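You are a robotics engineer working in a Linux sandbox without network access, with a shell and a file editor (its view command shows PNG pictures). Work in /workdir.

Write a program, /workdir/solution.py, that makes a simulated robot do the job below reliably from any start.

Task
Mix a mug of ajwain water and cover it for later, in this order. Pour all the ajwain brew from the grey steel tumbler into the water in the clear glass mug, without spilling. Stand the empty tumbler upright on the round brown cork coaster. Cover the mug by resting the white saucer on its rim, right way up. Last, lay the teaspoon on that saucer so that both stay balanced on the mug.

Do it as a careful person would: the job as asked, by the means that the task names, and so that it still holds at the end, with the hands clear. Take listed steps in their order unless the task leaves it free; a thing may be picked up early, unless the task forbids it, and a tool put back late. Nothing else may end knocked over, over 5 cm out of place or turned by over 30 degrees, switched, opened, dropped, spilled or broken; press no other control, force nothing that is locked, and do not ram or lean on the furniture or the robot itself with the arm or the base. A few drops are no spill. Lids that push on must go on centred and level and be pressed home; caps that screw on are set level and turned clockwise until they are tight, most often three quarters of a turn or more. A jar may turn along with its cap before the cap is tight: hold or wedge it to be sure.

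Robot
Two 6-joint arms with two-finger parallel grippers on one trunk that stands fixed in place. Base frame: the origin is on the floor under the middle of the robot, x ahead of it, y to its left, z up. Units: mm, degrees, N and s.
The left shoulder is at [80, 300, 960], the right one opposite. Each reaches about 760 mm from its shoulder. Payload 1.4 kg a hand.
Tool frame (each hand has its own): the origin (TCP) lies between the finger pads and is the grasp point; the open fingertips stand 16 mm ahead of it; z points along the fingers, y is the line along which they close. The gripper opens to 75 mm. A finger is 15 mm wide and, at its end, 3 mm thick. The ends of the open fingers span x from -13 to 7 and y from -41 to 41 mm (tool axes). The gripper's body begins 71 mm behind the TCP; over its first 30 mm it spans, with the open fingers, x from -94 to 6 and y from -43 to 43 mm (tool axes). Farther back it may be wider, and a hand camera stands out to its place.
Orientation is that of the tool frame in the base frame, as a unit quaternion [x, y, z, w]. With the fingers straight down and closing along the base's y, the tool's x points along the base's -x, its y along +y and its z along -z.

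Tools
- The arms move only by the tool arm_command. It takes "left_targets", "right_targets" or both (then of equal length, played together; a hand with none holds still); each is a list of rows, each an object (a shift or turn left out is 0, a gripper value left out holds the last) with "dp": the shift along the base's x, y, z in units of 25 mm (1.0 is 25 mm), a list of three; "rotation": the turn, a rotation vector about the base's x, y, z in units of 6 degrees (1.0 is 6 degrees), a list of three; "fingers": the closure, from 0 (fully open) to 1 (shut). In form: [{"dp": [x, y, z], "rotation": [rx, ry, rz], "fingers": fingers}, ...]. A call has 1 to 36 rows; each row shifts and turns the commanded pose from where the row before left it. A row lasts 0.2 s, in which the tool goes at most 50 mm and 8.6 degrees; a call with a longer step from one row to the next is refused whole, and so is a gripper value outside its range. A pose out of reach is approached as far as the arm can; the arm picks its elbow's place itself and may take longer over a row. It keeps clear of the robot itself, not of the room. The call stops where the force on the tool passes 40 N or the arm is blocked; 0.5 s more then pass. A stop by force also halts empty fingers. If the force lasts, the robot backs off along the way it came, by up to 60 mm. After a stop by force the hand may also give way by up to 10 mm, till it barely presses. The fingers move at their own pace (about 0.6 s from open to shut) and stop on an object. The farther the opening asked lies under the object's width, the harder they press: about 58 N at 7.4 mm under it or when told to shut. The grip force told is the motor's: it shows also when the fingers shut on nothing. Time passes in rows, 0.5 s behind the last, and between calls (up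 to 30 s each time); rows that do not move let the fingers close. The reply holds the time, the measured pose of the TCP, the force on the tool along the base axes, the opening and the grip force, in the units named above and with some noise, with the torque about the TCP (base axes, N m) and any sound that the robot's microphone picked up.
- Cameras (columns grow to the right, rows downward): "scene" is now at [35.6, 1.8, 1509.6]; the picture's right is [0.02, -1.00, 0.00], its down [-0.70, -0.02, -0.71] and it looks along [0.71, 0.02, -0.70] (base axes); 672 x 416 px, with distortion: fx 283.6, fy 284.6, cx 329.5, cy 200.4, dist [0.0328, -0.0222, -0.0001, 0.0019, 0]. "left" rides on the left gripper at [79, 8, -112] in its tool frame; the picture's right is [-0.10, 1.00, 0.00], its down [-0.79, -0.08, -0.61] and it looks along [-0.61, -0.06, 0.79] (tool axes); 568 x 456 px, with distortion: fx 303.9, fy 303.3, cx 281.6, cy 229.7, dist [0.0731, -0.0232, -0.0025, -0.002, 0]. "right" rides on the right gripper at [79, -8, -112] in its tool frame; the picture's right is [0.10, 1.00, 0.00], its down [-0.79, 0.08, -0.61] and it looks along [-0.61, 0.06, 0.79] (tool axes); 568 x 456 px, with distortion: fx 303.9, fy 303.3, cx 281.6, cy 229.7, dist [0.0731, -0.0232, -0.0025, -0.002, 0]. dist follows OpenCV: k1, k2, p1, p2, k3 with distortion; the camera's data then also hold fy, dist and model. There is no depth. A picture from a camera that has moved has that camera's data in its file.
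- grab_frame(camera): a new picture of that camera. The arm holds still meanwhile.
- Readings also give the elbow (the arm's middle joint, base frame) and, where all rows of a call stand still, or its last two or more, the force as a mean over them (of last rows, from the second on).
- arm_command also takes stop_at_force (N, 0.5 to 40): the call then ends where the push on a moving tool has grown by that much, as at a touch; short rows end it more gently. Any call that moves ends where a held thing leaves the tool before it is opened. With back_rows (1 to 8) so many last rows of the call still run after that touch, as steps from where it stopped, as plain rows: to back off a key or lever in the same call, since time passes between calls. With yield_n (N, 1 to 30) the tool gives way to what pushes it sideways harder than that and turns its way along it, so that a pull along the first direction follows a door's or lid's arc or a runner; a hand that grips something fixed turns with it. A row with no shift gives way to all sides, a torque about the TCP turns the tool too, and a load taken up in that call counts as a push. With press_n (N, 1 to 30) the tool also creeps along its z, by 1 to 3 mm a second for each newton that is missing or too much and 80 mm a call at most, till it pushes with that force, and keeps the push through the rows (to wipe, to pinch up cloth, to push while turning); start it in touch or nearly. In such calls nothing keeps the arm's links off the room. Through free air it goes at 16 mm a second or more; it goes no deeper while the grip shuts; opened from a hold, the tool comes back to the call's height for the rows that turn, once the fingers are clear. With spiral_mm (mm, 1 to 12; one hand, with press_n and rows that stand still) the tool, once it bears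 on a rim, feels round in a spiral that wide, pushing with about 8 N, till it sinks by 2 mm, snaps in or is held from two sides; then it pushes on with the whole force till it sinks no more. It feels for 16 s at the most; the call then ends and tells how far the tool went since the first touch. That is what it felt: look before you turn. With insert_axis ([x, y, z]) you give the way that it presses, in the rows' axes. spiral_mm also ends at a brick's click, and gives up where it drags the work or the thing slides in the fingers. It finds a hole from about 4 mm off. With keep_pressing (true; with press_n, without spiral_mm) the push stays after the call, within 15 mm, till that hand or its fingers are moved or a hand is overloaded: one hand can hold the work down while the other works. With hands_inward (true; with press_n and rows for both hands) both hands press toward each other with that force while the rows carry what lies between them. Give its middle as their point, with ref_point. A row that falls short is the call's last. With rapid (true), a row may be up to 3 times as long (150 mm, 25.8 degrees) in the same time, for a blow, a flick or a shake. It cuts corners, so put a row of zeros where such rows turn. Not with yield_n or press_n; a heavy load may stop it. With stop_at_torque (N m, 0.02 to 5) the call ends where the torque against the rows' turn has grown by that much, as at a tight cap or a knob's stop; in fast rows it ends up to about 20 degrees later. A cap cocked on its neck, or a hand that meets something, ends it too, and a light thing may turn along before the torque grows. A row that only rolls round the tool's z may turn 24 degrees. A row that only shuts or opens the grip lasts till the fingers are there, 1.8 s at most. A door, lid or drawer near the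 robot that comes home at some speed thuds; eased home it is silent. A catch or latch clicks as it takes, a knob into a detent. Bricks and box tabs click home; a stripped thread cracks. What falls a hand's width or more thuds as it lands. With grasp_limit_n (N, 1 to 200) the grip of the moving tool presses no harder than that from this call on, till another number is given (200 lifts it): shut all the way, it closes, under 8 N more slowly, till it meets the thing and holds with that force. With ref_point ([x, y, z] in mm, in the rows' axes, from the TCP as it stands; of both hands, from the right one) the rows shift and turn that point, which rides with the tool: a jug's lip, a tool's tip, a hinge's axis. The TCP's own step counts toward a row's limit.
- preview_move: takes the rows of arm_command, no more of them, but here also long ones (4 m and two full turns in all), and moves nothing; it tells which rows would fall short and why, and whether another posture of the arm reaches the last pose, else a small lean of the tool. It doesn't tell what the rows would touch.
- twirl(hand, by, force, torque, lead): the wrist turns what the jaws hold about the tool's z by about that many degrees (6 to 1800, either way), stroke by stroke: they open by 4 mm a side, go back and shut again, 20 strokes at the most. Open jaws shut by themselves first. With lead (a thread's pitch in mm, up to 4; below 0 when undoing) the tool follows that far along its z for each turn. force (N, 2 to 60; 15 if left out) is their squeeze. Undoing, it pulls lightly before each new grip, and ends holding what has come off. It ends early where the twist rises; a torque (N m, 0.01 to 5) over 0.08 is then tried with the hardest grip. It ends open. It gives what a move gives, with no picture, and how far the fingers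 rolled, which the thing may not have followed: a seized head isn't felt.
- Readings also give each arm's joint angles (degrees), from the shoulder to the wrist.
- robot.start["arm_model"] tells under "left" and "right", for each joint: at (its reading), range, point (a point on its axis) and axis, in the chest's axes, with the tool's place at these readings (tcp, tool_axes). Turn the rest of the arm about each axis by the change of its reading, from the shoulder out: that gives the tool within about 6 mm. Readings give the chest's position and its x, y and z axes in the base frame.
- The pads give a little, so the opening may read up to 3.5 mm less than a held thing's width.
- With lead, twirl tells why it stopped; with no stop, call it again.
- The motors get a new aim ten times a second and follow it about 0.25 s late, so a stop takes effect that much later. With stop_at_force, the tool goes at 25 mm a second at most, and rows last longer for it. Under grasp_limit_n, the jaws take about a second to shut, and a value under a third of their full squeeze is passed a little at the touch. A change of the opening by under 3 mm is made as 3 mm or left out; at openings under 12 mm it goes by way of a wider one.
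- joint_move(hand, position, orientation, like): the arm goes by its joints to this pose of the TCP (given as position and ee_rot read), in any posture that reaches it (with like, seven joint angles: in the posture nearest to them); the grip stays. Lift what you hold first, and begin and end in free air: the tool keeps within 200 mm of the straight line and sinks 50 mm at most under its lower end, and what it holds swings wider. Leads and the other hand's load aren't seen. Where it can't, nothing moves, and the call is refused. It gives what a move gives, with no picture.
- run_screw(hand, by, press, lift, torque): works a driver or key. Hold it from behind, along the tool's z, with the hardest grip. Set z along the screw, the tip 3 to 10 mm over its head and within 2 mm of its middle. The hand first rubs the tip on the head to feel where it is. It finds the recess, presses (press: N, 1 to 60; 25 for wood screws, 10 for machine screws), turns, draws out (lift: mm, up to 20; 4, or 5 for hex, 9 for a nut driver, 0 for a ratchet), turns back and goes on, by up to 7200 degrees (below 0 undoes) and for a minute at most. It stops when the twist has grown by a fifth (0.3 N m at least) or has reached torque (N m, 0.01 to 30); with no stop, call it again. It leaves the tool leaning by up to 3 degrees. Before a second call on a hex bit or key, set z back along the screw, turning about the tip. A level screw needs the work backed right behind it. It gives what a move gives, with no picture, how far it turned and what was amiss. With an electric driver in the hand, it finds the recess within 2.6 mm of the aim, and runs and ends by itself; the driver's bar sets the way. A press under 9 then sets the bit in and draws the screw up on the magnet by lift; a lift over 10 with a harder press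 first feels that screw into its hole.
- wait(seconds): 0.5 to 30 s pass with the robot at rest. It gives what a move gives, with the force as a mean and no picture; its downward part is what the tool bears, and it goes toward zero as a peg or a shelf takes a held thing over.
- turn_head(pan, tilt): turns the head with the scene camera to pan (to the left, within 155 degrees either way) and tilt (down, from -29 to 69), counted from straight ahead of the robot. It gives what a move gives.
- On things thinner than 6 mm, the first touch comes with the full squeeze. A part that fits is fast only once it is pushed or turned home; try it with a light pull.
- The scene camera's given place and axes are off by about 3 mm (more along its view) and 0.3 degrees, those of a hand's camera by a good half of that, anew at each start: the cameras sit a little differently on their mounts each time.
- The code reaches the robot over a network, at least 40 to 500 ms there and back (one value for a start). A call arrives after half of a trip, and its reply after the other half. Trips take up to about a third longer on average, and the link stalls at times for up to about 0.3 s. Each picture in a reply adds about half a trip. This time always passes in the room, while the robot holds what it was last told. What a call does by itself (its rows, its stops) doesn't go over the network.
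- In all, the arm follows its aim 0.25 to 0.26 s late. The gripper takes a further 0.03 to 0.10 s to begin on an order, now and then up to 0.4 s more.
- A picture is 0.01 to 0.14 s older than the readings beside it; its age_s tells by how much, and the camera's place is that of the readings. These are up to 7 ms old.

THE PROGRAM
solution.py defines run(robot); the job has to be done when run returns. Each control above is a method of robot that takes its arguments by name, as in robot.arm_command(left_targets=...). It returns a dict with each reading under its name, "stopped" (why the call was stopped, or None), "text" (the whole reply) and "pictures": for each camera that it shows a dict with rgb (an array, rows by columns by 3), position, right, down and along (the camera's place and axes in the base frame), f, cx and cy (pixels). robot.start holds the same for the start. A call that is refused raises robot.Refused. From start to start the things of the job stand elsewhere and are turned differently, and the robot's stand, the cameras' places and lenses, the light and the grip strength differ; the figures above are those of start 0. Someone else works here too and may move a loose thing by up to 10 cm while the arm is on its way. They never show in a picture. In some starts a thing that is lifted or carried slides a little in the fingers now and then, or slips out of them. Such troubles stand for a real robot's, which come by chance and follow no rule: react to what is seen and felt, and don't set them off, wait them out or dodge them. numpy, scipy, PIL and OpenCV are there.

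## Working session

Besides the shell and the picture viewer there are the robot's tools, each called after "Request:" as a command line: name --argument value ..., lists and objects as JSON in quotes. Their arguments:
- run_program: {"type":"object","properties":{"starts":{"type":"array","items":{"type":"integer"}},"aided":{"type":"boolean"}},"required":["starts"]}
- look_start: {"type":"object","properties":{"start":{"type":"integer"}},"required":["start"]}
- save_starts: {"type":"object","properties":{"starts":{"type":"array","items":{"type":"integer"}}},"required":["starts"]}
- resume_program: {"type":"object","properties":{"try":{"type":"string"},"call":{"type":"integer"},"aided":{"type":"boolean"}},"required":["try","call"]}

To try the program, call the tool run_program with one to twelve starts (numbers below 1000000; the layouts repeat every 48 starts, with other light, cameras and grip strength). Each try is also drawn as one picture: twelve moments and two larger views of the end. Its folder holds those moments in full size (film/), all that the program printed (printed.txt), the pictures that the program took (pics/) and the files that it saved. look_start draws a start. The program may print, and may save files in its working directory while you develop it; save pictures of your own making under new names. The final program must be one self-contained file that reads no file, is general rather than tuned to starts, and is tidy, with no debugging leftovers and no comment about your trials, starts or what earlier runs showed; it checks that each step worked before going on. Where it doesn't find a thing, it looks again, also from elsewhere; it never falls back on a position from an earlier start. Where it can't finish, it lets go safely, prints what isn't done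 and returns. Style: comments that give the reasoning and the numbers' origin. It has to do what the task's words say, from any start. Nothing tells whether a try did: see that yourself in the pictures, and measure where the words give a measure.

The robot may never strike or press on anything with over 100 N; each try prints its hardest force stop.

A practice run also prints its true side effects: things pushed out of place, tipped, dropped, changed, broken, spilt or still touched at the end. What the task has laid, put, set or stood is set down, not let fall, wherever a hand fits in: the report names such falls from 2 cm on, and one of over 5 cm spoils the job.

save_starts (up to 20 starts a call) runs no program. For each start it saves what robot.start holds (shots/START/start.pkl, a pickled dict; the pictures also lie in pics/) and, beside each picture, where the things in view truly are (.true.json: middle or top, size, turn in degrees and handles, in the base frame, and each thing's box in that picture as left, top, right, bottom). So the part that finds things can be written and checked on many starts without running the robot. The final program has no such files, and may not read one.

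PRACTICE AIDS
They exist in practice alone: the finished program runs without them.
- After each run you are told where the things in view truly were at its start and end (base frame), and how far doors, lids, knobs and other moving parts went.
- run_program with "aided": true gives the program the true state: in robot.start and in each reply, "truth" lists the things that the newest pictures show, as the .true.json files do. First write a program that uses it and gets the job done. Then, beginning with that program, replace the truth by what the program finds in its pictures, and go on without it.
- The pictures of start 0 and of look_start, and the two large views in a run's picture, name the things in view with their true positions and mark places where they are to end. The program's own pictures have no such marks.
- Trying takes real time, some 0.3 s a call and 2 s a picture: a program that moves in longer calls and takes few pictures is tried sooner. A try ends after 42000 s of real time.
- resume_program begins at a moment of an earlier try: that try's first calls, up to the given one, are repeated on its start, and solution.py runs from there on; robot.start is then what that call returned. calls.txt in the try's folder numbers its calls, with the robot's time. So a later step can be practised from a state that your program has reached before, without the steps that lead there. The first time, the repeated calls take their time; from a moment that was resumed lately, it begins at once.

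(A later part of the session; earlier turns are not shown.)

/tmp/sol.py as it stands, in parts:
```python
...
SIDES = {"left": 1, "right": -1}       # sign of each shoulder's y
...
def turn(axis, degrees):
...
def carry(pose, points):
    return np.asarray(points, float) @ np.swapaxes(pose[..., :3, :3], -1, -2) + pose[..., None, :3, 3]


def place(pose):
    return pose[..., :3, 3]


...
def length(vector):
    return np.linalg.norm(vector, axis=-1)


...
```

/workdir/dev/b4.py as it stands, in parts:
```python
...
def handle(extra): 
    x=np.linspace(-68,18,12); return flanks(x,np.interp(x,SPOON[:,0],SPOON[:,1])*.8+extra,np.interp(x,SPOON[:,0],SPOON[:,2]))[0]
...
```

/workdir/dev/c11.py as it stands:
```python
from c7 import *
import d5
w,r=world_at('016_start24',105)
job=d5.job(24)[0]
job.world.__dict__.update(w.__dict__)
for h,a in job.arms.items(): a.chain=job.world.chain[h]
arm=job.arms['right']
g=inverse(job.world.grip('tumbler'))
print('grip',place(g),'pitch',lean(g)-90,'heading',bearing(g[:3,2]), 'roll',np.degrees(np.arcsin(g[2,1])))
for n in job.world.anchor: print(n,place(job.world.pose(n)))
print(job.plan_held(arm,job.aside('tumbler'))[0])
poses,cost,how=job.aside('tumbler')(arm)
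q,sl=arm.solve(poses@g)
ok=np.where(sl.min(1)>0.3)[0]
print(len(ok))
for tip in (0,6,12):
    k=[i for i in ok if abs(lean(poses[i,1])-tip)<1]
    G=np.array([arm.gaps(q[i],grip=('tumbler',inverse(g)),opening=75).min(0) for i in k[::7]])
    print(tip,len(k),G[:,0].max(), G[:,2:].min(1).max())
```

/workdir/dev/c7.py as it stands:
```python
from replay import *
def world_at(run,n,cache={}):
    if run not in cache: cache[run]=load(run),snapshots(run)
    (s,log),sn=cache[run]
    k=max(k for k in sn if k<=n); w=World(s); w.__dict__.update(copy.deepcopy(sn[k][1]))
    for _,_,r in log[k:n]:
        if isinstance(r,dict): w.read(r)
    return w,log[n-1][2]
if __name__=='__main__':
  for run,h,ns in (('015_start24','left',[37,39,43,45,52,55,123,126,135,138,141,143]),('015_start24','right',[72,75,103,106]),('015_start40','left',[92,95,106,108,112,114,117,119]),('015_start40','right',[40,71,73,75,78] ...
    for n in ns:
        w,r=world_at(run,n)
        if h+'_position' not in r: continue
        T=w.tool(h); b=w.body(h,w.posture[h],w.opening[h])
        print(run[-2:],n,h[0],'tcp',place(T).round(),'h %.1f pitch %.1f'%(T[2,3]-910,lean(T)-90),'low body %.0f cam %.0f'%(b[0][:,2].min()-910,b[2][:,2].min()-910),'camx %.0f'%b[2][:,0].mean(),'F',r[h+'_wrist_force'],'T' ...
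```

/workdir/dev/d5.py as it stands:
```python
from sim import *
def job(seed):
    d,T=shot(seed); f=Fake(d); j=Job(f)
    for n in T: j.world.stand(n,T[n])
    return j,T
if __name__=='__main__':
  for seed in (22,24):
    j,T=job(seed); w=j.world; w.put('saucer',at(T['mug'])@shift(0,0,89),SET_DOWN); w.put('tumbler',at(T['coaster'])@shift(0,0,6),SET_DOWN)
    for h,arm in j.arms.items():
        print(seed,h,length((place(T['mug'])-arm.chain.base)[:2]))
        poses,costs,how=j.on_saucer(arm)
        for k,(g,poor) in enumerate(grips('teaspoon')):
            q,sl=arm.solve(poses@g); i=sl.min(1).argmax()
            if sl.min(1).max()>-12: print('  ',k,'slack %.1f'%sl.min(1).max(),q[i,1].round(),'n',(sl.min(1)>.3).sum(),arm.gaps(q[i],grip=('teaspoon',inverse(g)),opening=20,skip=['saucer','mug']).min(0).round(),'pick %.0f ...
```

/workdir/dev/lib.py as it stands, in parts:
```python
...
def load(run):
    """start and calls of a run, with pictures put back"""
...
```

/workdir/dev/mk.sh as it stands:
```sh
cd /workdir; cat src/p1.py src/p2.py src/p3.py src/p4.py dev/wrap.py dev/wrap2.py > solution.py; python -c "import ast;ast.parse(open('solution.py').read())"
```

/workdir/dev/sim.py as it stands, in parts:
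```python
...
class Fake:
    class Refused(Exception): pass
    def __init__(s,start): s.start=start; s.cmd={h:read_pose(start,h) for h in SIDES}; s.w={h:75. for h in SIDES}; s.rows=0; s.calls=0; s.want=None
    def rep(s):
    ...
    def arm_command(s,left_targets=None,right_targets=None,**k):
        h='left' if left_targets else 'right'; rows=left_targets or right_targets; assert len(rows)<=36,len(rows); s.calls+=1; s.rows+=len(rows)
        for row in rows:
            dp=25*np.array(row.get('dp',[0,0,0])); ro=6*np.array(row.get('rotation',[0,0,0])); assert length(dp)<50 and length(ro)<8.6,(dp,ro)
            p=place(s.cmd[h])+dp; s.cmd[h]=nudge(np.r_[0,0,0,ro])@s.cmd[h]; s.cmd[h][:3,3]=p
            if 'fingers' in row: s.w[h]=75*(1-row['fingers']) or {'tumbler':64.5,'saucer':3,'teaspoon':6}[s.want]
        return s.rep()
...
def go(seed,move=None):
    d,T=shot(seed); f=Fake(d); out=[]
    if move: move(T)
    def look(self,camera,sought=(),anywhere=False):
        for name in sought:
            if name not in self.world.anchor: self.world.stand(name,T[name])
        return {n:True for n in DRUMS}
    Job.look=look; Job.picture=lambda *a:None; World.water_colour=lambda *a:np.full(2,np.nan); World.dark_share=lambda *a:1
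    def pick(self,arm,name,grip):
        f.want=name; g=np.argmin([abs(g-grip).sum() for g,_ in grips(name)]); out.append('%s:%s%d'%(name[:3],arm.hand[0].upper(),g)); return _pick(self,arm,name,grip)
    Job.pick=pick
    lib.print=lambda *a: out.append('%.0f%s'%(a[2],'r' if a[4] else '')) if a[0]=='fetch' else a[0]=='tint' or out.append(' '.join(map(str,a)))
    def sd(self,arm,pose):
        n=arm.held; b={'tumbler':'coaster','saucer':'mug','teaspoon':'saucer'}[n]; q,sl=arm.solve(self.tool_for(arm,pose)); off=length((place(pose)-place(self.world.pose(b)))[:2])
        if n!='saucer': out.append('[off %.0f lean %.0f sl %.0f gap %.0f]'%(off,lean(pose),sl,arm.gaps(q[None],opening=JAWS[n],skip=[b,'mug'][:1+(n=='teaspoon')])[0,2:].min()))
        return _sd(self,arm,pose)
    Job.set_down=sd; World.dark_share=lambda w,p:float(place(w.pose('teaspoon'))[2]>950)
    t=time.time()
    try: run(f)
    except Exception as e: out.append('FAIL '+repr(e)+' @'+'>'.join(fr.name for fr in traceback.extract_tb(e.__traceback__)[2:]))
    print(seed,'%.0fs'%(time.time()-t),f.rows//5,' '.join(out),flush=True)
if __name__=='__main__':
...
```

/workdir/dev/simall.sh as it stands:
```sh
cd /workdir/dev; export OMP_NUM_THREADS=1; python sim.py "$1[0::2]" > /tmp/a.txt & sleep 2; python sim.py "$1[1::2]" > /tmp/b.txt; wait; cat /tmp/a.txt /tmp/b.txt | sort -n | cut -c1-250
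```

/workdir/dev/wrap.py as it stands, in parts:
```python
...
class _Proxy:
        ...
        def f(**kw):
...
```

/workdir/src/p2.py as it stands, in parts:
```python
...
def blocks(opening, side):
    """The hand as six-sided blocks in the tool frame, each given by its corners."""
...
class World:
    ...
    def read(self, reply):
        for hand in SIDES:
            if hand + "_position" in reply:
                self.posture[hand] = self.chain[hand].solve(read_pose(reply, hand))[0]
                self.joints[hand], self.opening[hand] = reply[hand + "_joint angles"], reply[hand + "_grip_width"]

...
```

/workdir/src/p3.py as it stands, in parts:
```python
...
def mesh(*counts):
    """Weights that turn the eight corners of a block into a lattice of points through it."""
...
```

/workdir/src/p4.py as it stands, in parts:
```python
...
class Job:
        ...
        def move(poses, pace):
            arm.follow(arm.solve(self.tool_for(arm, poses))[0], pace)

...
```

```bash
cd /workdir/dev; python - <<'EOF'
s=open('sim.py').read()
s=s.replace("""            if 'fingers' in row:""","""            if s.handle is not None and length((place(s.cmd[h])-s.handle[0])[:2])<260:
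                pts=carry(s.cmd[h],(mesh(6,4,6)@blocks(s.w[h],SIDES[h])).reshape(-1,3)); g=length(pts[:,None]-s.handle).min()-5
                if g<s.near[0]: s.near=(g,s.want)
            if 'fingers' in row:""")
s=s.replace("s.calls=0; s.want=None","s.calls=0; s.want=None; s.handle=None; s.near=(99,None)")
s=s.replace("    if move: move(T)\n","""    if move: move(T)
    m=[t for t in json.load(open(f'/workdir/shots/{seed}/pics/000_scene.true.json'))['things'] if t['name']=='glass mug'][0]
    f.handle=carry(T['mug']@turn('z',m['yaw']),[[r,0,z] for r,z in ((45,75),(55,75),(62,68),(64,58),(64,48),(62,38),(55,30),(45,26))])
""")
s=s.replace("' '.join(out),flush=True)","' '.join(out),'HANDLE %.0f %s'%f.near if f.near[0]<15 else '',flush=True)")
open('sim.py','w').write(s)
EOF
python c11.py | tail -4; time sh simall.sh "list(range(48))"
```

```text
1420
0 387 -24.453933787967003 41.893539184311855
6 371 -3.8640293923110676 60.31343726788109
12 346 -0.9258987188745778 40.336709695318866
Still running in the background as job /tmp/bash_jobs.1000/1a11da8d2265 (pid 6356).
```

```bash
cat /tmp/bash_jobs.1000/1a11da8d2265/rc 2>/dev/null; cat /tmp/bash_jobs.1000/1a11da8d2265/stdout | tail -60; ps aux | grep sim.py | head; wc -l /tmp/a.txt /tmp/b.txt
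```

```text
0
1420
0 387 -24.453933787967003 41.893539184311855
6 371 -3.8640293923110676 60.31343726788109
12 346 -0.9258987188745778 40.336709695318866
0 20s 202 40 tum:L1 29 0 [off 0 lean 0 sl 70 gap 100] 4 sau:R0 1 14 tea:R15 11 [off 0 lean 4 sl 9 gap 100] Done. 
1 20s 218 21 tum:L0 21 0 [off 0 lean 0 sl 60 gap 54] 2 sau:R0 1 43 tea:L21 28 [off 0 lean 14 sl 10 gap 52] Done. 
2 19s 208 14 tum:L0 13 0 [off 0 lean 0 sl 54 gap 71] 2 sau:R0 1 23 tea:L6 9 [off 10 lean 4 sl 15 gap 100] Done. 
3 21s 202 17 tum:L0 15 0 [off 0 lean 0 sl 71 gap 57] 2 sau:L1 1 60 tea:R6 47 [off 10 lean 8 sl 10 gap 85] Done. 
4 21s 208 17 tum:L0 16 0 [off 0 lean 0 sl 62 gap 100] 2 sau:R1 1 34 tea:R6 20 [off 0 lean 0 sl 8 gap 100] Done. 
5 28s 199 14 tum:L0 13 0 [off 0 lean 0 sl 49 gap 64] 2 sau:R0 1 9 tea:R15 7 [off 0 lean 4 sl 34 gap 80] Done. 
6 26s 210 68 tum:R0 13 52 [off 3 lean 6 sl 2 gap 47] 2 sau:R1 1 18 tea:R21 9 [off 0 lean 4 sl 18 gap 87] Done. 
7 17s 197 16 tum:R0 14 2 [off 0 lean 0 sl 28 gap 53] 4 sau:R0 1 36 tea:R6 22 [off 10 lean 0 sl 12 gap 96] Done. 
8 26s 201 13 tum:L0 13 0 [off 0 lean 0 sl 62 gap 100] 3 sau:R0 1 49 tea:R9 6 [off 2 lean 4 sl 60 gap 100] Done. 
9 21s 222 16 tum:L0 15 0 [off 0 lean 0 sl 44 gap 100] 2 sau:R0 1 14 tea:R12 9 [off 10 lean 4 sl 13 gap 100] Done. 
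10 22s 203 14 tum:L0 14 0 [off 0 lean 0 sl 62 gap 89] 3 sau:R1 1 10 tea:R15 6 [off 2 lean 4 sl 49 gap 100] Done. 
11 22s 220 14 tum:L0 13 1 [off 0 lean 0 sl 29 gap 68] 2 sau:R1 1 17 tea:L12 15 [off 0 lean 0 sl 14 gap 100] Done. 
12 49s 204 18 tum:L0 13 5 [off 0 lean 0 sl 50 gap 51] 2 sau:R1 1 10 tea:R15 7 [off 0 lean 4 sl 32 gap 39] Done. 
13 20s 206 35 tum:R0 21 11 [off 0 lean 4 sl 9 gap 78] 2 sau:R0 1 49 tea:R21 27 [off 0 lean 14 sl 15 gap 100] Done. 
14 42s 242 64 tum:R0 14 0r [off 253 lean 0 sl 60 gap 100] 9 tum:L0 9 [off 0 lean 4 sl 10 gap 85] 8 sau:R0 1 25 tea:R21 16 [off 0 lean 8 sl 19 gap 94] Done. 
15 28s 209 13 tum:L0 13 0 [off 0 lean 0 sl 56 gap 100] 3 sau:R0 1 9 tea:R15 6 [off 2 lean 4 sl 41 gap 100] Done. 
16 24s 201 13 tum:L0 13 0 [off 0 lean 0 sl 46 gap 100] 2 sau:R0 1 43 tea:R6 6 [off 0 lean 4 sl 54 gap 100] Done. 
17 25s 202 15 tum:L0 13 0 [off 0 lean 0 sl 70 gap 82] 3 sau:R0 1 15 tea:R21 6 [off 2 lean 4 sl 63 gap 82] Done. 
18 23s 201 22 tum:L0 21 0 [off 0 lean 0 sl 68 gap 100] 4 sau:R1 1 25 tea:R21 17 [off 0 lean 8 sl 13 gap 100] Done. 
19 20s 214 52 tum:L1 42 0 [off 0 lean 0 sl 56 gap 100] 2 sau:R1 1 73 tea:R6 59 [off 10 lean 12 sl 10 gap 100] Done. 
20 18s 206 17 tum:L0 16 0 [off 0 lean 0 sl 70 gap 100] 2 sau:R1 1 9 tea:R15 7 [off 0 lean 4 sl 37 gap 100] Done. 
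21 21s 205 14 tum:L0 13 1 [off 0 lean 0 sl 54 gap 51] 2 sau:R1 1 20 tea:L6 7 [off 10 lean 4 sl 38 gap 100] Done. 
22 26s 252 95 tum:R2 60 1 [off 0 lean 0 sl 33 gap 69] 2 sau:R1 1 54r tea:L6 0r [off 255 lean 0 sl 45 gap 62] 102 tea:R0 64 [off 10 lean 12 sl 7 gap 100] Done. 
23 35s 221 19 tum:L0 18 0 [off 0 lean 0 sl 59 gap 100] 3 sau:R0 1 86 tea:L21 27 [off 10 lean 14 sl 13 gap 100] Done. 
24 22s 285 7r tum:L0 7r [off 450 lean 0 sl 40 gap 42] 144 tum:R2 58 6r [off 450 lean 0 sl 46 gap 41] 63 tum:L0 63 [off 9 lean 6 sl 2 gap 100] 2 sau:R1 1 116 tea:R0 64 [off 10 lean 12 sl 8 gap 100] Done. 
25 36s 231 63 tum:R0 13 1r [off 331 lean 0 sl 46 gap 86] 213 tum:R3 178 [off 18 lean 12 sl 2 gap 43] 3 sau:R0 1 25 tea:R6 6 [off 0 lean 4 sl 56 gap 100] Done. 
26 19s 205 16 tum:L0 15 0 [off 0 lean 0 sl 56 gap 100] 2 sau:R0 1 26 tea:L21 17 [off 0 lean 8 sl 14 gap 100] Done. 
27 18s 196 13 tum:L0 13 0 [off 0 lean 0 sl 62 gap 100] 2 sau:R1 1 12 tea:R12 9 [off 10 lean 4 sl 13 gap 100] Done. 
28 31s 220 15 tum:L0 13 1 [off 0 lean 0 sl 29 gap 100] 2 sau:L0 1 93 tea:L0 8 [off 10 lean 4 sl 24 gap 100] Done. 
29 18s 194 14 tum:L0 13 0 [off 0 lean 0 sl 52 gap 67] 2 sau:R0 1 9 tea:R16 7 [off 0 lean 4 sl 36 gap 70] Done. 
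30 98s 226 63 tum:L0 13 13r [off 289 lean 0 sl 44 gap 83] 201 tum:L2 165 [off 6 lean 0 sl 3 gap 3] 2 sau:R0 1 34 tea:R21 27 [off 10 lean 14 sl 11 gap 56] Done. HANDLE 4 tumbler
31 23s 234 67 tum:R0 13 0r [off 231 lean 0 sl 39 gap 62] 0 tum:L0 0 [off 0 lean 0 sl 47 gap 100] 3 sau:R1 1 12 tea:R15 9 [off 0 lean 4 sl 17 gap 100] Done. 
32 22s 218 23 tum:L0 22 0 [off 0 lean 0 sl 39 gap 66] 3 sau:R0 1 52 tea:R15 32 [off 0 lean 14 sl 8 gap 82] Done. 
33 16s 208 30 tum:L0 29 0 [off 0 lean 0 sl 67 gap 100] 2 sau:R0 1 78 tea:L21 45 [off 8 lean 14 sl 7 gap 99] Done. 
34 45s 230 63 tum:L0 13 12r [off 318 lean 0 sl 49 gap 88] 139 tum:L3 104 [off 6 lean 12 sl 3 gap 36] 4 sau:R0 1 24 tea:L15 7 [off 0 lean 4 sl 36 gap 100] Done. 
35 16s 207 21 tum:L0 21 0 [off 0 lean 0 sl 70 gap 100] 2 sau:R0 1 60 tea:L6 47 [off 10 lean 8 sl 16 gap 100] Done. 
36 90s 203 52 tum:L0 14 36 [off 0 lean 0 sl 39 gap 41] 2 sau:R1 1 11 tea:R15 9 [off 0 lean 4 sl 18 gap 36] Done. 
37 38s 208 27 tum:L0 13 12 [off 0 lean 4 sl 11 gap 53] 2 sau:R1 1 12 tea:R15 7 [off 0 lean 4 sl 30 gap 44] Done. 
38 21s 200 15 tum:L0 14 0 [off 0 lean 0 sl 57 gap 100] 4 sau:R0 1 11 tea:R16 8 [off 0 lean 4 sl 22 gap 100] Done. 
39 22s 204 14 tum:L0 13 0 [off 0 lean 0 sl 60 gap 54] 2 sau:R1 1 9 tea:R15 6 [off 2 lean 4 sl 45 gap 64] Done. 
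40 70s 246 63 tum:R0 13 11r [off 292 lean 0 sl 53 gap 78] 104 tum:L2 69 [off 0 lean 4 sl 3 gap 11] 2 sau:R0 1 66 tea:R21 8 [off 0 lean 4 sl 28 gap 71] Done. HANDLE 15 tumbler
41 20s 200 14 tum:L0 14 0 [off 0 lean 0 sl 56 gap 100] 2 sau:R1 1 12 tea:R12 9 [off 10 lean 4 sl 17 gap 100] Done. 
42 21s 207 15 tum:L0 13 0 [off 0 lean 0 sl 67 gap 100] 2 sau:R1 1 9 tea:R12 7 [off 10 lean 4 sl 34 gap 100] Done. 
43 43s 190 17 tum:L0 13 3 [off 0 lean 0 sl 67 gap 53] 2 sau:R0 1 8 tea:R16 6 [off 2 lean 4 sl 48 gap 43] Done. 
44 18s 223 19 tum:R0 13 6 [off 0 lean 0 sl 16 gap 45] 2 sau:L0 1 13 tea:R15 8 [off 0 lean 4 sl 24 gap 100] Done. 
45 21s 218 19 tum:L0 13 5 [off 0 lean 2 sl 12 gap 60] 2 sau:R0 1 16 tea:L21 6 [off 2 lean 4 sl 44 gap 100] Done. 
46 27s 197 43 tum:R0 13 30 [off 0 lean 0 sl 12 gap 33] 2 sau:R0 1 9 tea:R13 8 [off 10 lean 4 sl 33 gap 87] Done. 
47 18s 208 52 tum:L1 41 0 [off 0 lean 0 sl 62 gap 100] 2 sau:R1 1 67 tea:R6 53 [off 0 lean 12 sl 10 gap 100] Done. 
agent     6739  0.0  0.0   4320  2696 ?        S    12:20   0:00 grep sim.py
  24 /tmp/a.txt
  24 /tmp/b.txt
  48 total
```

```bash
cd /workdir; sh dev/mk.sh; grep -n "^_FAULT" solution.py; cp -r src src_v4
```

```text
1443:_FAULT=None
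```

Request:
run_program --starts '[24,34,40,30,25,19]' --aided true

```text
start 24: the program ran to its end; ended at 376 s after 169 calls; force stops 0; side effects: steel tumbler tipped; spilled 19 ml or g; something was spilt; picture: runs/017_start24/film.png
truly, at the start (base frame, mm): steel tumbler middle [642.0, 321.0, 957.0], turned 57.0 degrees; glass mug middle [743.0, -9.0, 955.0], turned 9.0 degrees; coaster middle [816.0, 230.0, 913.0], turned 78.0 degrees; saucer middle [641.0, -170.0, 920.0], turned -76.0 degrees; rim of the glass mug top [728.0, -11.0, 1000.0], turned 177.0 degrees; teaspoon middle [545.0, 53.0, 918.0], turned 76.0 degrees; left counter cupboard door middle [524.0, 239.0, 511.0], turned to 0.0 degrees (shut 0.0, open 108.0); right counter cupboard door middle [524.0, -159.0, 511.0], turned to 0.0 degrees (shut 0.0, open 108.0); narrow unit drawer middle [724.0, -560.0, 781.0], slid to 0.0 (shut 0.0, open 475.0)
truly, at the end (base frame, mm): steel tumbler middle [135.0, -910.0, 32.0], turned 121.0 degrees; glass mug middle [743.0, -9.0, 955.0], turned 9.0 degrees; coaster middle [816.0, 230.0, 913.0], turned 78.0 degrees; saucer middle [641.0, -170.0, 920.0], turned -76.0 degrees; rim of the glass mug top [728.0, -11.0, 1000.0], turned 177.0 degrees; teaspoon middle [572.0, -6.0, 918.0], turned 92.0 degrees
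truly, parts that move: left counter cupboard door turns from 0 (shut) to 108 (open) degrees: 0 at the start, 0 to 0 on the way, 0 at the end; right counter cupboard door turns from 0 (shut) to 108 (open) degrees: 0 at the start, 0 to 0 on the way, 0 at the end; narrow unit drawer slides from 0 (shut) to 475 (open) mm: 0 at the start, 0 to 0 on the way, 0 at the end; grinder dial turns from 0 (shut) to 144 (open) degrees: 0 at the start, 0 to 0 on the way, 0 at the end; kettle switch turns from 0 (shut) to 14 (open) degrees: 0 at the start, 0 to 0 on the way, 0 at the end; kitchen scale tare button slides from 0 (shut) to 2 (open) mm: -0 at the start, -0 to -0 on the way, -0 at the end; kettle lid turns from 0 (shut) to 82 (open) degrees: -0 at the start, -0 to -0 on the way, -0 at the end
trouble: the tumbler slipped out of the fingers
trouble: neither arm can take the tumbler to its place
trouble: neither arm can take the tumbler to its place
trouble: neither arm can take the tumbler to its place
Cannot go on: neither arm can take the tumbler to its place. Not done: stand the tumbler on the coaster; cover the mug with the saucer; lay the teaspoon on the saucer

start 34: the program ran to its end; ended at 616 s after 275 calls; force stops 0; side effects: none; picture: runs/017_start34/film.png
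truly, at the start (base frame, mm): steel tumbler middle [532.0, 161.0, 957.0], turned -94.0 degrees; glass mug middle [569.0, 43.0, 955.0], turned 114.0 degrees; coaster middle [788.0, 44.0, 913.0], turned 61.0 degrees; saucer middle [642.0, -187.0, 920.0], turned -113.0 degrees; rim of the glass mug top [575.0, 29.0, 1000.0], turned -78.0 degrees; teaspoon middle [426.0, -178.0, 918.0], turned 107.0 degrees; right counter cupboard door middle [424.0, -259.0, 511.0], turned to 0.0 degrees (shut 0.0, open 108.0); kitchen scale tare button middle [678.0, 459.0, 929.0], slid to -0.0 (shut 0.0, open 2.0); left counter cupboard door middle [424.0, 139.0, 511.0], turned to 0.0 degrees (shut 0.0, open 108.0)
truly, at the end (base frame, mm): steel tumbler middle [779.0, 45.0, 963.0], turned -63.0 degrees; glass mug middle [569.0, 43.0, 955.0], turned 114.0 degrees; coaster middle [788.0, 44.0, 913.0], turned 61.0 degrees; saucer middle [576.0, 30.0, 1008.0], turned -112.0 degrees; rim of the glass mug top [575.0, 29.0, 1000.0], turned -78.0 degrees; teaspoon middle [559.0, 18.0, 1020.0], turned 32.0 degrees
truly, parts that move: right counter cupboard door turns from 0 (shut) to 108 (open) degrees: 0 at the start, 0 to 0 on the way, 0 at the end; kitchen scale tare button slides from 0 (shut) to 2 (open) mm: -0 at the start, -0 to -0 on the way, -0 at the end; left counter cupboard door turns from 0 (shut) to 108 (open) degrees: 0 at the start, 0 to 0 on the way, 0 at the end; grinder dial turns from 0 (shut) to 144 (open) degrees: 0 at the start, 0 to 0 on the way, 0 at the end; kettle switch turns from 0 (shut) to 14 (open) degrees: 0 at the start, 0 to 0 on the way, 0 at the end; kettle lid turns from 0 (shut) to 82 (open) degrees: -0 at the start, -0 to -0 on the way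, -0 at the end; narrow unit drawer slides from 0 (shut) to 475 (open) mm: 0 at the start, 0 to 0 on the way, 0 at the end; top drawer slides from 0 (shut) to 475 (open) mm: 0 at the start, 0 to 0 on the way, 0 at the end
trouble: could not get hold of the teaspoon
Done.

start 40: the program ran to its end; ended at 597 s after 256 calls; force stops 0; side effects: none; picture: runs/017_start40/film.png
truly, at the start (base frame, mm): steel tumbler middle [460.0, 161.0, 957.0], turned 8.0 degrees; glass mug middle [592.0, 30.0, 955.0], turned 84.0 degrees; coaster middle [765.0, 27.0, 913.0], turned -138.0 degrees; saucer middle [644.0, -145.0, 920.0], turned -9.0 degrees; rim of the glass mug top [591.0, 15.0, 1000.0], turned -108.0 degrees; teaspoon middle [513.0, -48.0, 918.0], turned -95.0 degrees; right counter cupboard door middle [424.0, -259.0, 511.0], turned to 0.0 degrees (shut 0.0, open 108.0); kitchen scale tare button middle [678.0, 459.0, 929.0], slid to -0.0 (shut 0.0, open 2.0); left counter cupboard door middle [424.0, 139.0, 511.0], turned to 0.0 degrees (shut 0.0, open 108.0)
truly, at the end (base frame, mm): steel tumbler middle [758.0, 29.0, 963.0], turned 6.0 degrees; glass mug middle [582.0, 36.0, 955.0], turned 99.0 degrees; coaster middle [765.0, 27.0, 913.0], turned -138.0 degrees; saucer middle [592.0, 17.0, 1009.0], turned 11.0 degrees; rim of the glass mug top [584.0, 21.0, 1000.0], turned -93.0 degrees; teaspoon middle [592.0, 22.0, 1023.0], turned -148.0 degrees
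truly, parts that move: right counter cupboard door turns from 0 (shut) to 108 (open) degrees: 0 at the start, 0 to 0 on the way, 0 at the end; kitchen scale tare button slides from 0 (shut) to 2 (open) mm: -0 at the start, -0 to -0 on the way, -0 at the end; left counter cupboard door turns from 0 (shut) to 108 (open) degrees: 0 at the start, 0 to 0 on the way, 0 at the end; grinder dial turns from 0 (shut) to 144 (open) degrees: 0 at the start, 0 to 0 on the way, 0 at the end; kettle switch turns from 0 (shut) to 14 (open) degrees: 0 at the start, 0 to 0 on the way, 0 at the end; kettle lid turns from 0 (shut) to 82 (open) degrees: -0 at the start, -0 to -0 on the way, -0 at the end; top drawer slides from 0 (shut) to 475 (open) mm: 0 at the start, 0 to 0 on the way, 0 at the end; narrow unit drawer slides from 0 (shut) to 475 (open) mm: 0 at the start, 0 to 0 on the way, 0 at the end
trouble: the tumbler slipped out of the fingers
trouble: the tumbler does not come down
Done.

start 30: the program ran to its end; ended at 1045 s after 361 calls; force stops 0; side effects: steel tumbler tipped; steel tumbler was dropped, not set down; picture: runs/017_start30/film.png
truly, at the start (base frame, mm): steel tumbler middle [463.0, 68.0, 957.0], turned -178.0 degrees; glass mug middle [632.0, 90.0, 955.0], turned 54.0 degrees; coaster middle [761.0, 57.0, 913.0], turned -86.0 degrees; saucer middle [650.0, -198.0, 920.0], turned 116.0 degrees; rim of the glass mug top [623.0, 78.0, 1000.0], turned -138.0 degrees; teaspoon middle [438.0, -63.0, 918.0], turned -125.0 degrees; kitchen scale tare button middle [628.0, 459.0, 929.0], slid to -0.0 (shut 0.0, open 2.0)
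truly, at the end (base frame, mm): steel tumbler middle [437.0, -102.0, 942.0], turned 161.0 degrees; glass mug middle [632.0, 90.0, 955.0], turned 54.0 degrees; coaster middle [761.0, 57.0, 913.0], turned -87.0 degrees; saucer middle [650.0, -198.0, 920.0], turned 117.0 degrees; rim of the glass mug top [623.0, 78.0, 1000.0], turned -138.0 degrees; teaspoon middle [427.0, -56.0, 918.0], turned -127.0 degrees; kitchen scale tare button middle [628.0, 459.0, 929.0], slid to -0.0 (shut 0.0, open 2.0)
truly, parts that move: kitchen scale tare button slides from 0 (shut) to 2 (open) mm: -0 at the start, -0 to -0 on the way, -0 at the end; grinder dial turns from 0 (shut) to 144 (open) degrees: 0 at the start, 0 to 0 on the way, 0 at the end; kettle switch turns from 0 (shut) to 14 (open) degrees: 0 at the start, 0 to 0 on the way, 0 at the end; kettle lid turns from 0 (shut) to 82 (open) degrees: -0 at the start, -0 to -0 on the way, -0 at the end; narrow unit drawer slides from 0 (shut) to 475 (open) mm: 0 at the start, 0 to 0 on the way, 0 at the end; top drawer slides from 0 (shut) to 475 (open) mm: 0 at the start, 0 to 0 on the way, 0 at the end; induction plate heat dial turns from 210 (shut) to 0 (open) degrees: 210 at the start, 210 to 210 on the way, 210 at the end
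trouble: the tumbler slipped out of the fingers
trouble: cannot find the tumbler
trouble: cannot find the tumbler
trouble: cannot find the tumbler
Cannot go on: cannot find the tumbler. Not done: pour the brew into the mug; stand the tumbler on the coaster; cover the mug with the saucer; lay the teaspoon on the saucer

start 25: the program ran to its end; ended at 391 s after 197 calls; force stops 0; side effects: none; picture: runs/017_start25/film.png
truly, at the start (base frame, mm): steel tumbler middle [463.0, -36.0, 957.0], turned -70.0 degrees; glass mug middle [544.0, -175.0, 955.0], turned -77.0 degrees; coaster middle [812.0, -112.0, 913.0], turned 7.0 degrees; saucer middle [719.0, -361.0, 920.0], turned 50.0 degrees; rim of the glass mug top [541.0, -160.0, 1000.0], turned 91.0 degrees; teaspoon middle [419.0, -203.0, 918.0], turned 92.0 degrees; top drawer middle [622.0, 440.0, 779.0], slid to 0.0 (shut 0.0, open 475.0); right counter cupboard door middle [424.0, -459.0, 511.0], turned to 0.0 degrees (shut 0.0, open 108.0); second drawer middle [622.0, 440.0, 635.0], slid to 0.0 (shut 0.0, open 475.0)
truly, at the end (base frame, mm): steel tumbler middle [796.0, -120.0, 963.0], turned -86.0 degrees; glass mug middle [544.0, -175.0, 955.0], turned -77.0 degrees; coaster middle [812.0, -112.0, 913.0], turned 7.0 degrees; saucer middle [541.0, -160.0, 1008.0], turned 62.0 degrees; rim of the glass mug top [541.0, -160.0, 1000.0], turned 91.0 degrees; teaspoon middle [534.0, -158.0, 1022.0], turned 5.0 degrees
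truly, parts that move: top drawer slides from 0 (shut) to 475 (open) mm: 0 at the start, 0 to 0 on the way, 0 at the end; right counter cupboard door turns from 0 (shut) to 108 (open) degrees: 0 at the start, 0 to 0 on the way, 0 at the end; second drawer slides from 0 (shut) to 475 (open) mm: 0 at the start, 0 to 0 on the way, 0 at the end; grinder dial turns from 0 (shut) to 144 (open) degrees: 0 at the start, 0 to 0 on the way, 0 at the end; kettle switch turns from 0 (shut) to 14 (open) degrees: 0 at the start, 0 to 0 on the way, 0 at the end; kettle lid turns from 0 (shut) to 82 (open) degrees: -0 at the start, -0 to -0 on the way, -0 at the end; kitchen scale tare button slides from 0 (shut) to 2 (open) mm: -0 at the start, -0 to -0 on the way, -0 at the end; left counter cupboard door turns from 0 (shut) to 108 (open) degrees: 0 at the start, 0 to 0 on the way, 0 at the end
Done.

start 19: the program ran to its end; ended at 475 s after 210 calls; force stops 1, the hardest at 40 N; side effects: none; picture: runs/017_start19/film.png
truly, at the start (base frame, mm): steel tumbler middle [548.0, 288.0, 957.0], turned -180.0 degrees; glass mug middle [712.0, 0.0, 955.0], turned 46.0 degrees; coaster middle [695.0, 268.0, 913.0], turned 176.0 degrees; saucer middle [680.0, -207.0, 920.0], turned -31.0 degrees; rim of the glass mug top [702.0, -11.0, 1000.0], turned -146.0 degrees; teaspoon middle [466.0, -21.0, 918.0], turned -10.0 degrees; right counter cupboard door middle [424.0, -259.0, 511.0], turned to 0.0 degrees (shut 0.0, open 108.0); kitchen scale tare button middle [678.0, 459.0, 929.0], slid to -0.0 (shut 0.0, open 2.0); left counter cupboard door middle [424.0, 139.0, 511.0], turned to 0.0 degrees (shut 0.0, open 108.0)
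truly, at the end (base frame, mm): steel tumbler middle [695.0, 269.0, 963.0], turned 178.0 degrees; glass mug middle [712.0, 0.0, 955.0], turned 46.0 degrees; coaster middle [695.0, 268.0, 913.0], turned 176.0 degrees; saucer middle [705.0, -12.0, 1008.0], turned -15.0 degrees; rim of the glass mug top [702.0, -11.0, 1000.0], turned -146.0 degrees; teaspoon middle [672.0, 8.0, 1017.0], turned -26.0 degrees
truly, parts that move: right counter cupboard door turns from 0 (shut) to 108 (open) degrees: 0 at the start, 0 to 0 on the way, 0 at the end; kitchen scale tare button slides from 0 (shut) to 2 (open) mm: -0 at the start, -0 to -0 on the way, -0 at the end; left counter cupboard door turns from 0 (shut) to 108 (open) degrees: 0 at the start, 0 to 0 on the way, 0 at the end; grinder dial turns from 0 (shut) to 144 (open) degrees: 0 at the start, 0 to 0 on the way, 0 at the end; kettle switch turns from 0 (shut) to 14 (open) degrees: 0 at the start, 0 to 0 on the way, 0 at the end; kettle lid turns from 0 (shut) to 82 (open) degrees: -0 at the start, -0 to -0 on the way, -0 at the end; top drawer slides from 0 (shut) to 475 (open) mm: 0 at the start, 0 to 0 on the way, 0 at the end; timer dial turns from 0 (shut) to 355 (open) degrees: 0 at the start, 0 to 0 on the way, 0 at the end
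trouble: the left arm was stopped (stopped in row 6 (left hand): the force on the tool passed its limit at 40 N (the readings are from after the stop); the commanded pose is now the measured one)
trouble: the brew has not been seen to go into the mug
Done.
```

```bash
cd /workdir; cut -c1-220 runs/017_start24/dev.txt | sed -n 1,75p
```

```text
     #8 scene  find-sau!  find-coa!  find-tum!  find-mug!  find-tea!
     #10 left  coa+ tum+
     #12 left  sau+
     #14 left  mug+
     #16 left  coa+ tum+
     #18 scene sau+ coa+ tum+ mug+ tea+
     #21 right coa+ tum+
     #23 right coa+ tum+
     #25 right coa+ tum+ mug+0.82/22
     #27 right sau+ coa+ mug+
     #29 scene sau+ coa+ tum+ mug+ tea+
     #30 scene sau+ coa+ tum+ mug+ tea+
fetch tumbler 9.94996223400002 76.85134047718176 True
PICK tumbler left 0
     #33 scene sau+ coa+ tum+ mug+ tea+
     #34 left  coa+ tum+
     #36 scene sau+ coa+ mug+ tea+  find-tum?
     #37 left  coa+ tum+0.78/14
 111 #40 line    l err [-0.  -0.3 -0.  -0.1  0.   0. ] w 75.0 | est [636.4 314.7 956.5] 0 | true [642 321 957] tilt 0 yaw 57.0
 111 #41 settle  l err [-0.  -0.3 -0.  -0.1  0.   0. ] w 75.0 | est [636.4 314.7 956.5] 0 | true [642 321 957] tilt 0 yaw 57.0
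 114 #43 jaws0   l  w 63.6 | est [636.4 314.7 956.5] 0 | true [644 322 957] tilt 2 yaw 55.0
 116 #45 line    l err [ 0.9  0.4 -0.7  0.1  0.3  0.1] w 63.6 | est [636.5 313.6 983.9] 1 | true [645 322 986] tilt 3 yaw 55.0
     #46 left  coa+ tum+ d[-3.7  1.3  2.4 -0.9  0.9  0.6]
fetch tumbler 10.697740704259223 75.08438128751298 True
     #49 left  sau+ tum+ d[-1.2 -1.   0.   0.9  0.  -0.7]
SET tumbler [ 500. -120.  910.] lean 0 pitch 21
 131 #51 line    l err [-0.6 -0.7 -0.9  0.  -0.1  0.2] w 63.6 | est [ 499.4 -120.7  963.6] 0 | true [ 506 -113  963] tilt 1 yaw 8.0
 131 #52 settle  l err [-0.6 -0.7 -0.9  0.  -0.1  0.2] w 63.6 | est [ 499.4 -120.7  963.6] 0 | true [ 506 -113  963] tilt 1 yaw 8.0
 133 #54 line    l err [ 0.8 -0.5  2.8 -0.2 -0.4 -0.1] w 63.6 | est [ 500.9 -120.5  957.4] 0 | true [ 506 -114  957] tilt 1 yaw 8.0
 135 #57 jaws75  l  w 74.6 | est [ 501.2 -120.7  956.5] 0 | true [ 507 -114  957] tilt 0 yaw 8.0
 139 #59 line    l err [-0.   1.1 -1.7 -0.1  0.1  0.2] w 74.6 | est [ 501.2 -120.7  956.5] 0 | true [ 507 -114  957] tilt 0 yaw 8.0
fetch tumbler 126.03932036776453 75.54275456805333 False
PICK tumbler right 1
     #64 scene coa+ tum+0.67/1 mug+ tea- find-tea=[ 26.1 -68.1] MOVED teaspoon [ 27. -59.   0.]
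     #65 right sau+ coa+ tum+0.68/11 mug+
     #67 scene sau+ coa+ tum-0.45/3 find-tum? mug+ tea+
     #68 right sau+ coa+ tum+0.74/3
 167 #71 line    r err [ 0.8  0.3 -0.2 -0.1 -0.2  0.1] w 75.0 | est [ 499.2 -118.9  956.3] 0 | true [ 507 -114  957] tilt 0 yaw 8.0
 167 #72 settle  r err [ 0.8  0.3 -0.2 -0.1 -0.2  0.1] w 75.0 | est [ 499.2 -118.9  956.3] 0 | true [ 507 -114  957] tilt 0 yaw 8.0
 169 #74 jaws0   r  w 64.9 | est [ 499.2 -118.9  956.3] 0 | true [ 510 -114  959] tilt 6 yaw 11.0
 172 #76 line    r err [-0.3  0.7  0.5  0.1 -0.  -0.1] w 64.7 | est [ 500.2 -118.3  985.8] 0 | true [ 509 -114  989] tilt 6 yaw 11.0
     #77 right sau+ coa+0.94/21 tum+ d[-4.5 -0.4 -0.8 -0.4  5.1  1.9]
fetch tumbler 16.726973707636148 78.42269649277 False
     #79 right coa-0.28/5 tum-0.43/11 mug+0.78/20
     #80 right coa-0.32/23 tum-0.52/9 mug+
     #81 scene sau+ coa+  find-mug?
     #82 right coa-0.33/21 tum-0.51/27 mug+0.73/6
     #85 right tum-0.38/33 mug+
     #86 right tum-0.34/8 mug+
     #88 right tum-0.43/24
     #89 right tum-0.65/9
     #91 right coa+ tum-0.43/13
     #92 right coa+ tum-0.31/13
     #94 right coa+ tum-0.42/14 mug+
     #95 right coa+ tum-0.36/3 mug+
     #100 right coa-0.22/10 tum-0.61/20 mug+
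     #101 right coa-0.22/8 tum-0.54/12 mug+
tint 106.14753037250983 0.1253242
fetch tumbler 30.262601432368164 161.80545641949973 True
     #104 right coa+ tum-0.41/20
     #105 right coa+ tum-0.53/15
SET tumbler [500.   90.  912.7] lean 6 pitch 20
   [106] arm_command stopped=stopped in row 7 (right hand): the held thing left the tool; the commanded pose is now the measured one 
trouble: the tumbler slipped out of the fingers
 243 #108 jaws30  r  w 30.2 | est [500.3  92.2 956.5] 0 | true [ 164 -584   33] tilt 84 yaw 53.0
 247 #110 line    r err [-1.  -1.1 -6.1 -0.5  0.7 -0.4] w 30.2 | est [500.3  92.2 956.5] 0 | true [ 135 -910   32] tilt 84 yaw 121.0
     #113 scene sau+ coa+ tum-0.18/2 find-tum? mug+ tea+
     #115 scene sau+ coa+ tum-0.24/16 find-tum? mug+ tea+
     #117 scene sau+1.00/12 coa+ tum-0.28/22 find-tum? mug+ tea+
     #119 scene sau+ coa+ tum-0.11/5 find-tum? mug+ tea+
     #121 scene sau+ coa+ tum-0.31/19 find-tum? mug+ tea+
     #124 left  sau+ coa+  find-tum?
     #126 left  sau+ tum-0.26/19 find-tum?
     #128 left   find-tum?
     #130 left  sau+ coa+ tum-0.35/14 find-tum=[296.6 -40.6]
```

```bash
cd /workdir; cut -c1-220 runs/017_start30/dev.txt | sed -n 12,45p
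```

```text
     #28 scene sau+ coa+ tum+ mug+ tea+
fetch tumbler 63.925804697318405 13.06151220048638 False
PICK tumbler left 0
     #31 scene sau+ coa+ tum+ mug+ tea+
     #32 left  sau+ tum+ mug+ tea+
     #34 scene sau+ coa+ tum+ mug+ tea+
     #35 left  sau+ tum+ mug-0.59/3
 105 #38 line    l err [ 1.3 -1.  -0.4 -0.1 -0.4 -0.1] w 75.0 | est [461.5  70.8 956.8] 0 | true [463  68 957] tilt 0 yaw -178.0
 105 #39 settle  l err [ 1.3 -1.  -0.4 -0.1 -0.4 -0.1] w 75.0 | est [461.5  70.8 956.8] 0 | true [463  68 957] tilt 0 yaw -178.0
 107 #41 jaws0   l  w 66.8 | est [461.5  70.8 956.8] 0 | true [464  65 957] tilt 2 yaw -173.0
 110 #43 line    l err [ 0.4  0.6  3.2 -0.2 -0.2  0. ] w 66.7 | est [464.2  69.7 991.1] 1 | true [464  64 990] tilt 2 yaw -173.0
     #44 left  sau+ tum+ mug+0.74/3 d[-0.5 -1.3  0.9  1.1  1.1 -1.2]
fetch tumbler 12.749455551856087 13.053800949008737 False
     #46 left  sau+ tum+ mug+ d[ 0.1 -0.2 -0.5  0.1  0.2  0.2]
     #47 scene sau+ coa+  find-mug?
     #48 left  sau+ tum+ mug+ d[ 0.  -0.2 -0.5  0.   0.3  0.2]
     #51 left  sau+ tum+0.67/1 mug+0.69/2 d[-1.2  0.2  1.3 -0.1  3.3  0.1]
     #53 left  tum+ mug+ d[ 0.8  0.1 -0.1 -0.1 -1.1  0.1]
     #55 left  tum+ mug-0.62/0 d[-0.2  0.2 -0.5 -0.1  0.6  0.1]
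   [56] arm_command stopped=stopped in row 14 (left hand): the held thing left the tool; the commanded pose is now the measured one 
trouble: the tumbler slipped out of the fingers
 145 #59 line    l err [ 0.2  0.9 -4.1  0.1  0.8  0.2] w 38.7 | est [554.    3.5 956.5] 0 | true [ 437 -102  942] tilt 84 yaw 161.0
     #61 scene sau+ coa+ tum-0.26/5 find-tum? mug+0.74/1 tea+ MOVED teaspoon [-11.   7.   0.]
     #63 scene sau+ coa+ tum-0.19/5 find-tum? mug+0.73/1 tea+
     #65 scene sau+ coa+ tum-0.12/3 find-tum? mug+0.70/2 tea+
     #67 scene sau+ coa+ tum-0.24/2 find-tum? mug+0.70/1 tea+
     #69 scene sau+ coa+ tum-0.25/5 find-tum? mug+0.69/1 tea+
     #72 left  sau+ tum-0.11/2 find-tum?
     #74 left  sau+ mug+  find-tum?
     #76 left  coa+ mug-0.65/9  find-tum?
     #78 left  tum-0.43/32 find-tum=[144.9  -5. ] mug+0.81/22
fetch tumbler 111.62166237705995 12.995839752167587 True
PICK tumbler right 0
     #83 scene mug+ tea+  find-tum?
```

View /workdir/runs/017_start30/film.png

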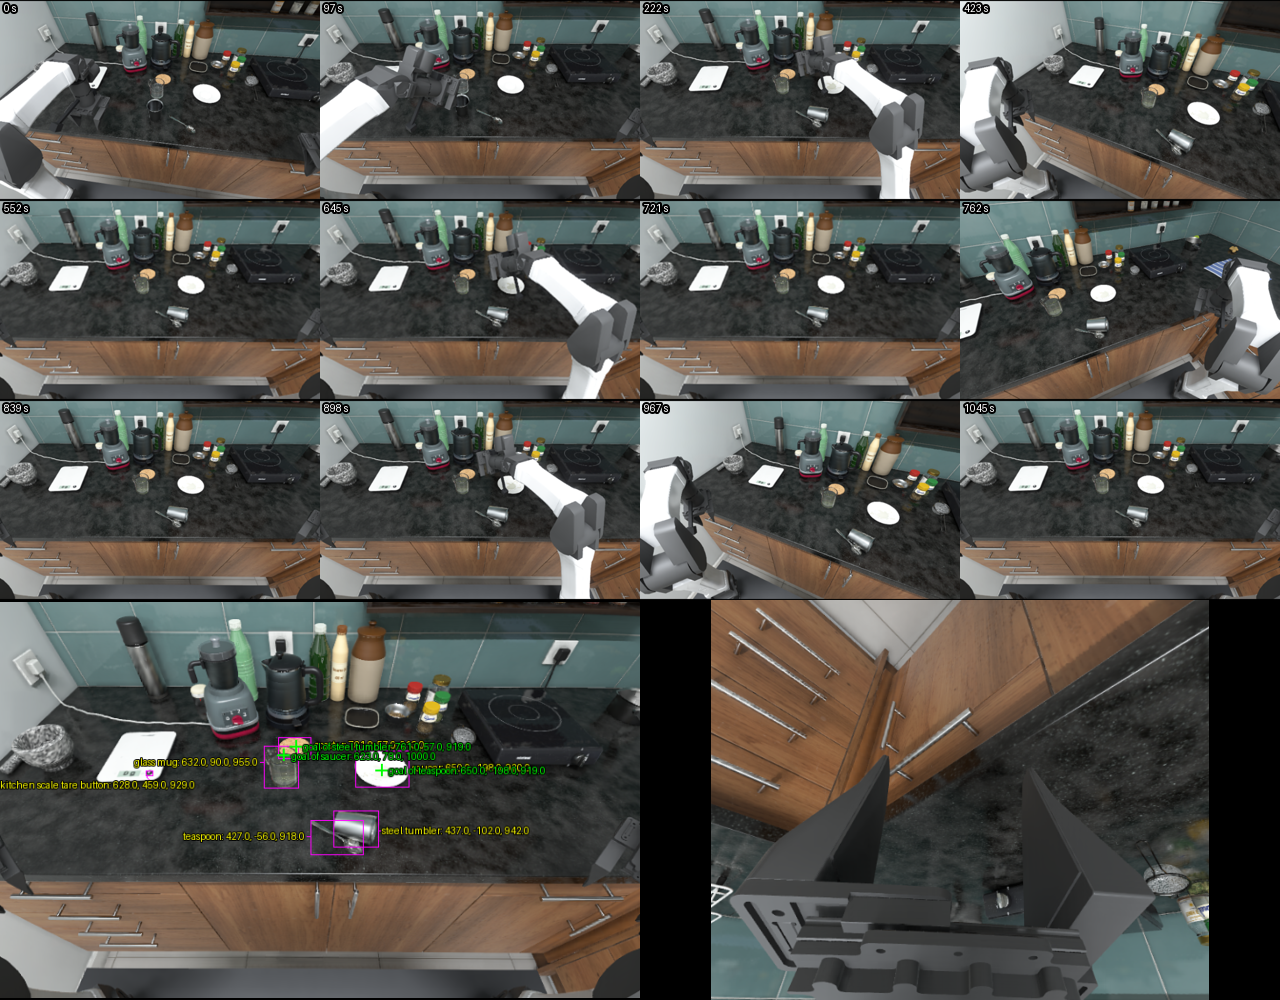

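```bash
cd /workdir/dev; cat pic.py; cat replay.py; sed -n 50,60p ../runs/017_start30/calls.txt | cut -c1-300; ls ../runs/017_start30
```

```text
"""pic.py run ncols scale idx...: pictures by their number in the dev log"""
import sys,glob,pickle,os,subprocess
run=glob.glob('/workdir/runs/'+sys.argv[1]+'*')[0]; s,log=pickle.load(open(run+'/log.pkl','rb'))
files=sorted((f for f in glob.glob(run+'/pics/*.png') if not os.path.basename(f).startswith('000')),key=lambda f:int(os.path.basename(f).split('_')[0]))
m={i+1:files.pop(0) for i,(k,kw,r) in enumerate(log) if k=='grab_frame' and files}
import cv2,numpy as np
n,sc=int(sys.argv[2]),float(sys.argv[3]); ims=[]
for a in sys.argv[4:]:
    im=cv2.imread(m[int(a)]); im=(255*(im/255)**.75).astype(np.uint8)
    if not m[int(a)].endswith('scene.png'): im=im[::-1,::-1].copy()
    im=cv2.resize(im,None,fx=sc,fy=sc,interpolation=cv2.INTER_CUBIC if sc>1 else cv2.INTER_AREA); cv2.putText(im,'#'+a,(5,18),0,.55,(0,255,255),1); ims.append(im)
h=max(i.shape[0] for i in ims);w=max(i.shape[1] for i in ims)
ims=[cv2.copyMakeBorder(i,0,h-i.shape[0],0,w-i.shape[1],0) for i in ims]
while len(ims)%n: ims.append(np.zeros_like(ims[0]))
cv2.imwrite('/workdir/dev/t.png',np.vstack([np.hstack(ims[i:i+n]) for i in range(0,len(ims),n)]))
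"""re-runs the program's own code against a logged run, as long as it asks for the same pictures; hook(job,camera,picture,n) is called before each look"""
import lib; from lib import *
import copy
def snapshots(run):
    """uses the run's own solution.py to get the world before each look"""
    run=glob.glob('/workdir/runs/'+run+'*')[0]
    if os.path.exists(run+'/snap.pkl'): return pickle.load(open(run+'/snap.pkl','rb'))
    s,log=load(run); G={}; code=open(run+'/solution.py').read().replace("open('dev.txt','w')","open('/dev/null','w')").replace("_pk.dump((robot.start,p.log),open('log.pkl','wb'))","pass")
    exec(compile(code,run+'/solution.py','exec'),G); out={}
    class R:
        class Refused(Exception): pass
        start=s; i=0
        def __getattr__(me,k):
            def f(**kw):
                k2,kw2,r=log[me.i]; me.i+=1; assert k2==k,(me.i,k,k2); return r
            return f
    r=R(); dev=G['World'].develop
    def develop(w,camera,data):
        out[r.i]=(camera,copy.deepcopy({k:getattr(w,k) for k in ('state','cov','posture','opening','load','anchor','holder')})); return dev(w,camera,data)
    G['World'].develop=develop; G['_print']=lambda *a,**k:0; G['run'](r)
    pickle.dump(out,open(run+'/snap.pkl','wb')); return out
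def views(run,which=None):
    s,log=load(run); sn=snapshots(run)
    for n,(camera,d) in sn.items():
        if which is None or n in which:
            w=World(s); w.__dict__.update(copy.deepcopy(d)); r=log[n-1][2]
            yield n,w,w.develop(camera,r['pictures'][camera]),r
if __name__=='__main__':
    ims=[]
    for a in sys.argv[2:]:
        run,ns=a.split(':')
        for n,w,pic,r in views(run,eval('['+ns+']')):
            o=''
            for m in list(w.anchor):
                w.last=None; f=w.check(pic,m)
                if f is not None: o+=' %s%s%s'%(m[:3],'+' if f else '-','%.2f'%w.last[0] if w.last else '')
            im=draw(w,pic)
            if pic.camera!='scene': im=im[::-1,::-1].copy()
            cv2.putText(im,'%d'%n+o,(5,18),0,.55,(0,255,255),1); ims.append(im)
    mosaic(ims,int(sys.argv[1]))
50 122.8 s arm_command
51 122.8 s grab_frame
52 127.9 s arm_command
53 128.0 s grab_frame
54 135.4 s arm_command
55 135.5 s grab_frame
56 140.0 s arm_command
57 142.0 s arm_command
58 145.6 s arm_command
59 145.7 s grab_frame
60 153.3 s arm_command
calls.txt
dev.txt
film
film.png
log.pkl
pics
printed.txt
snap.pkl
solution.py
```

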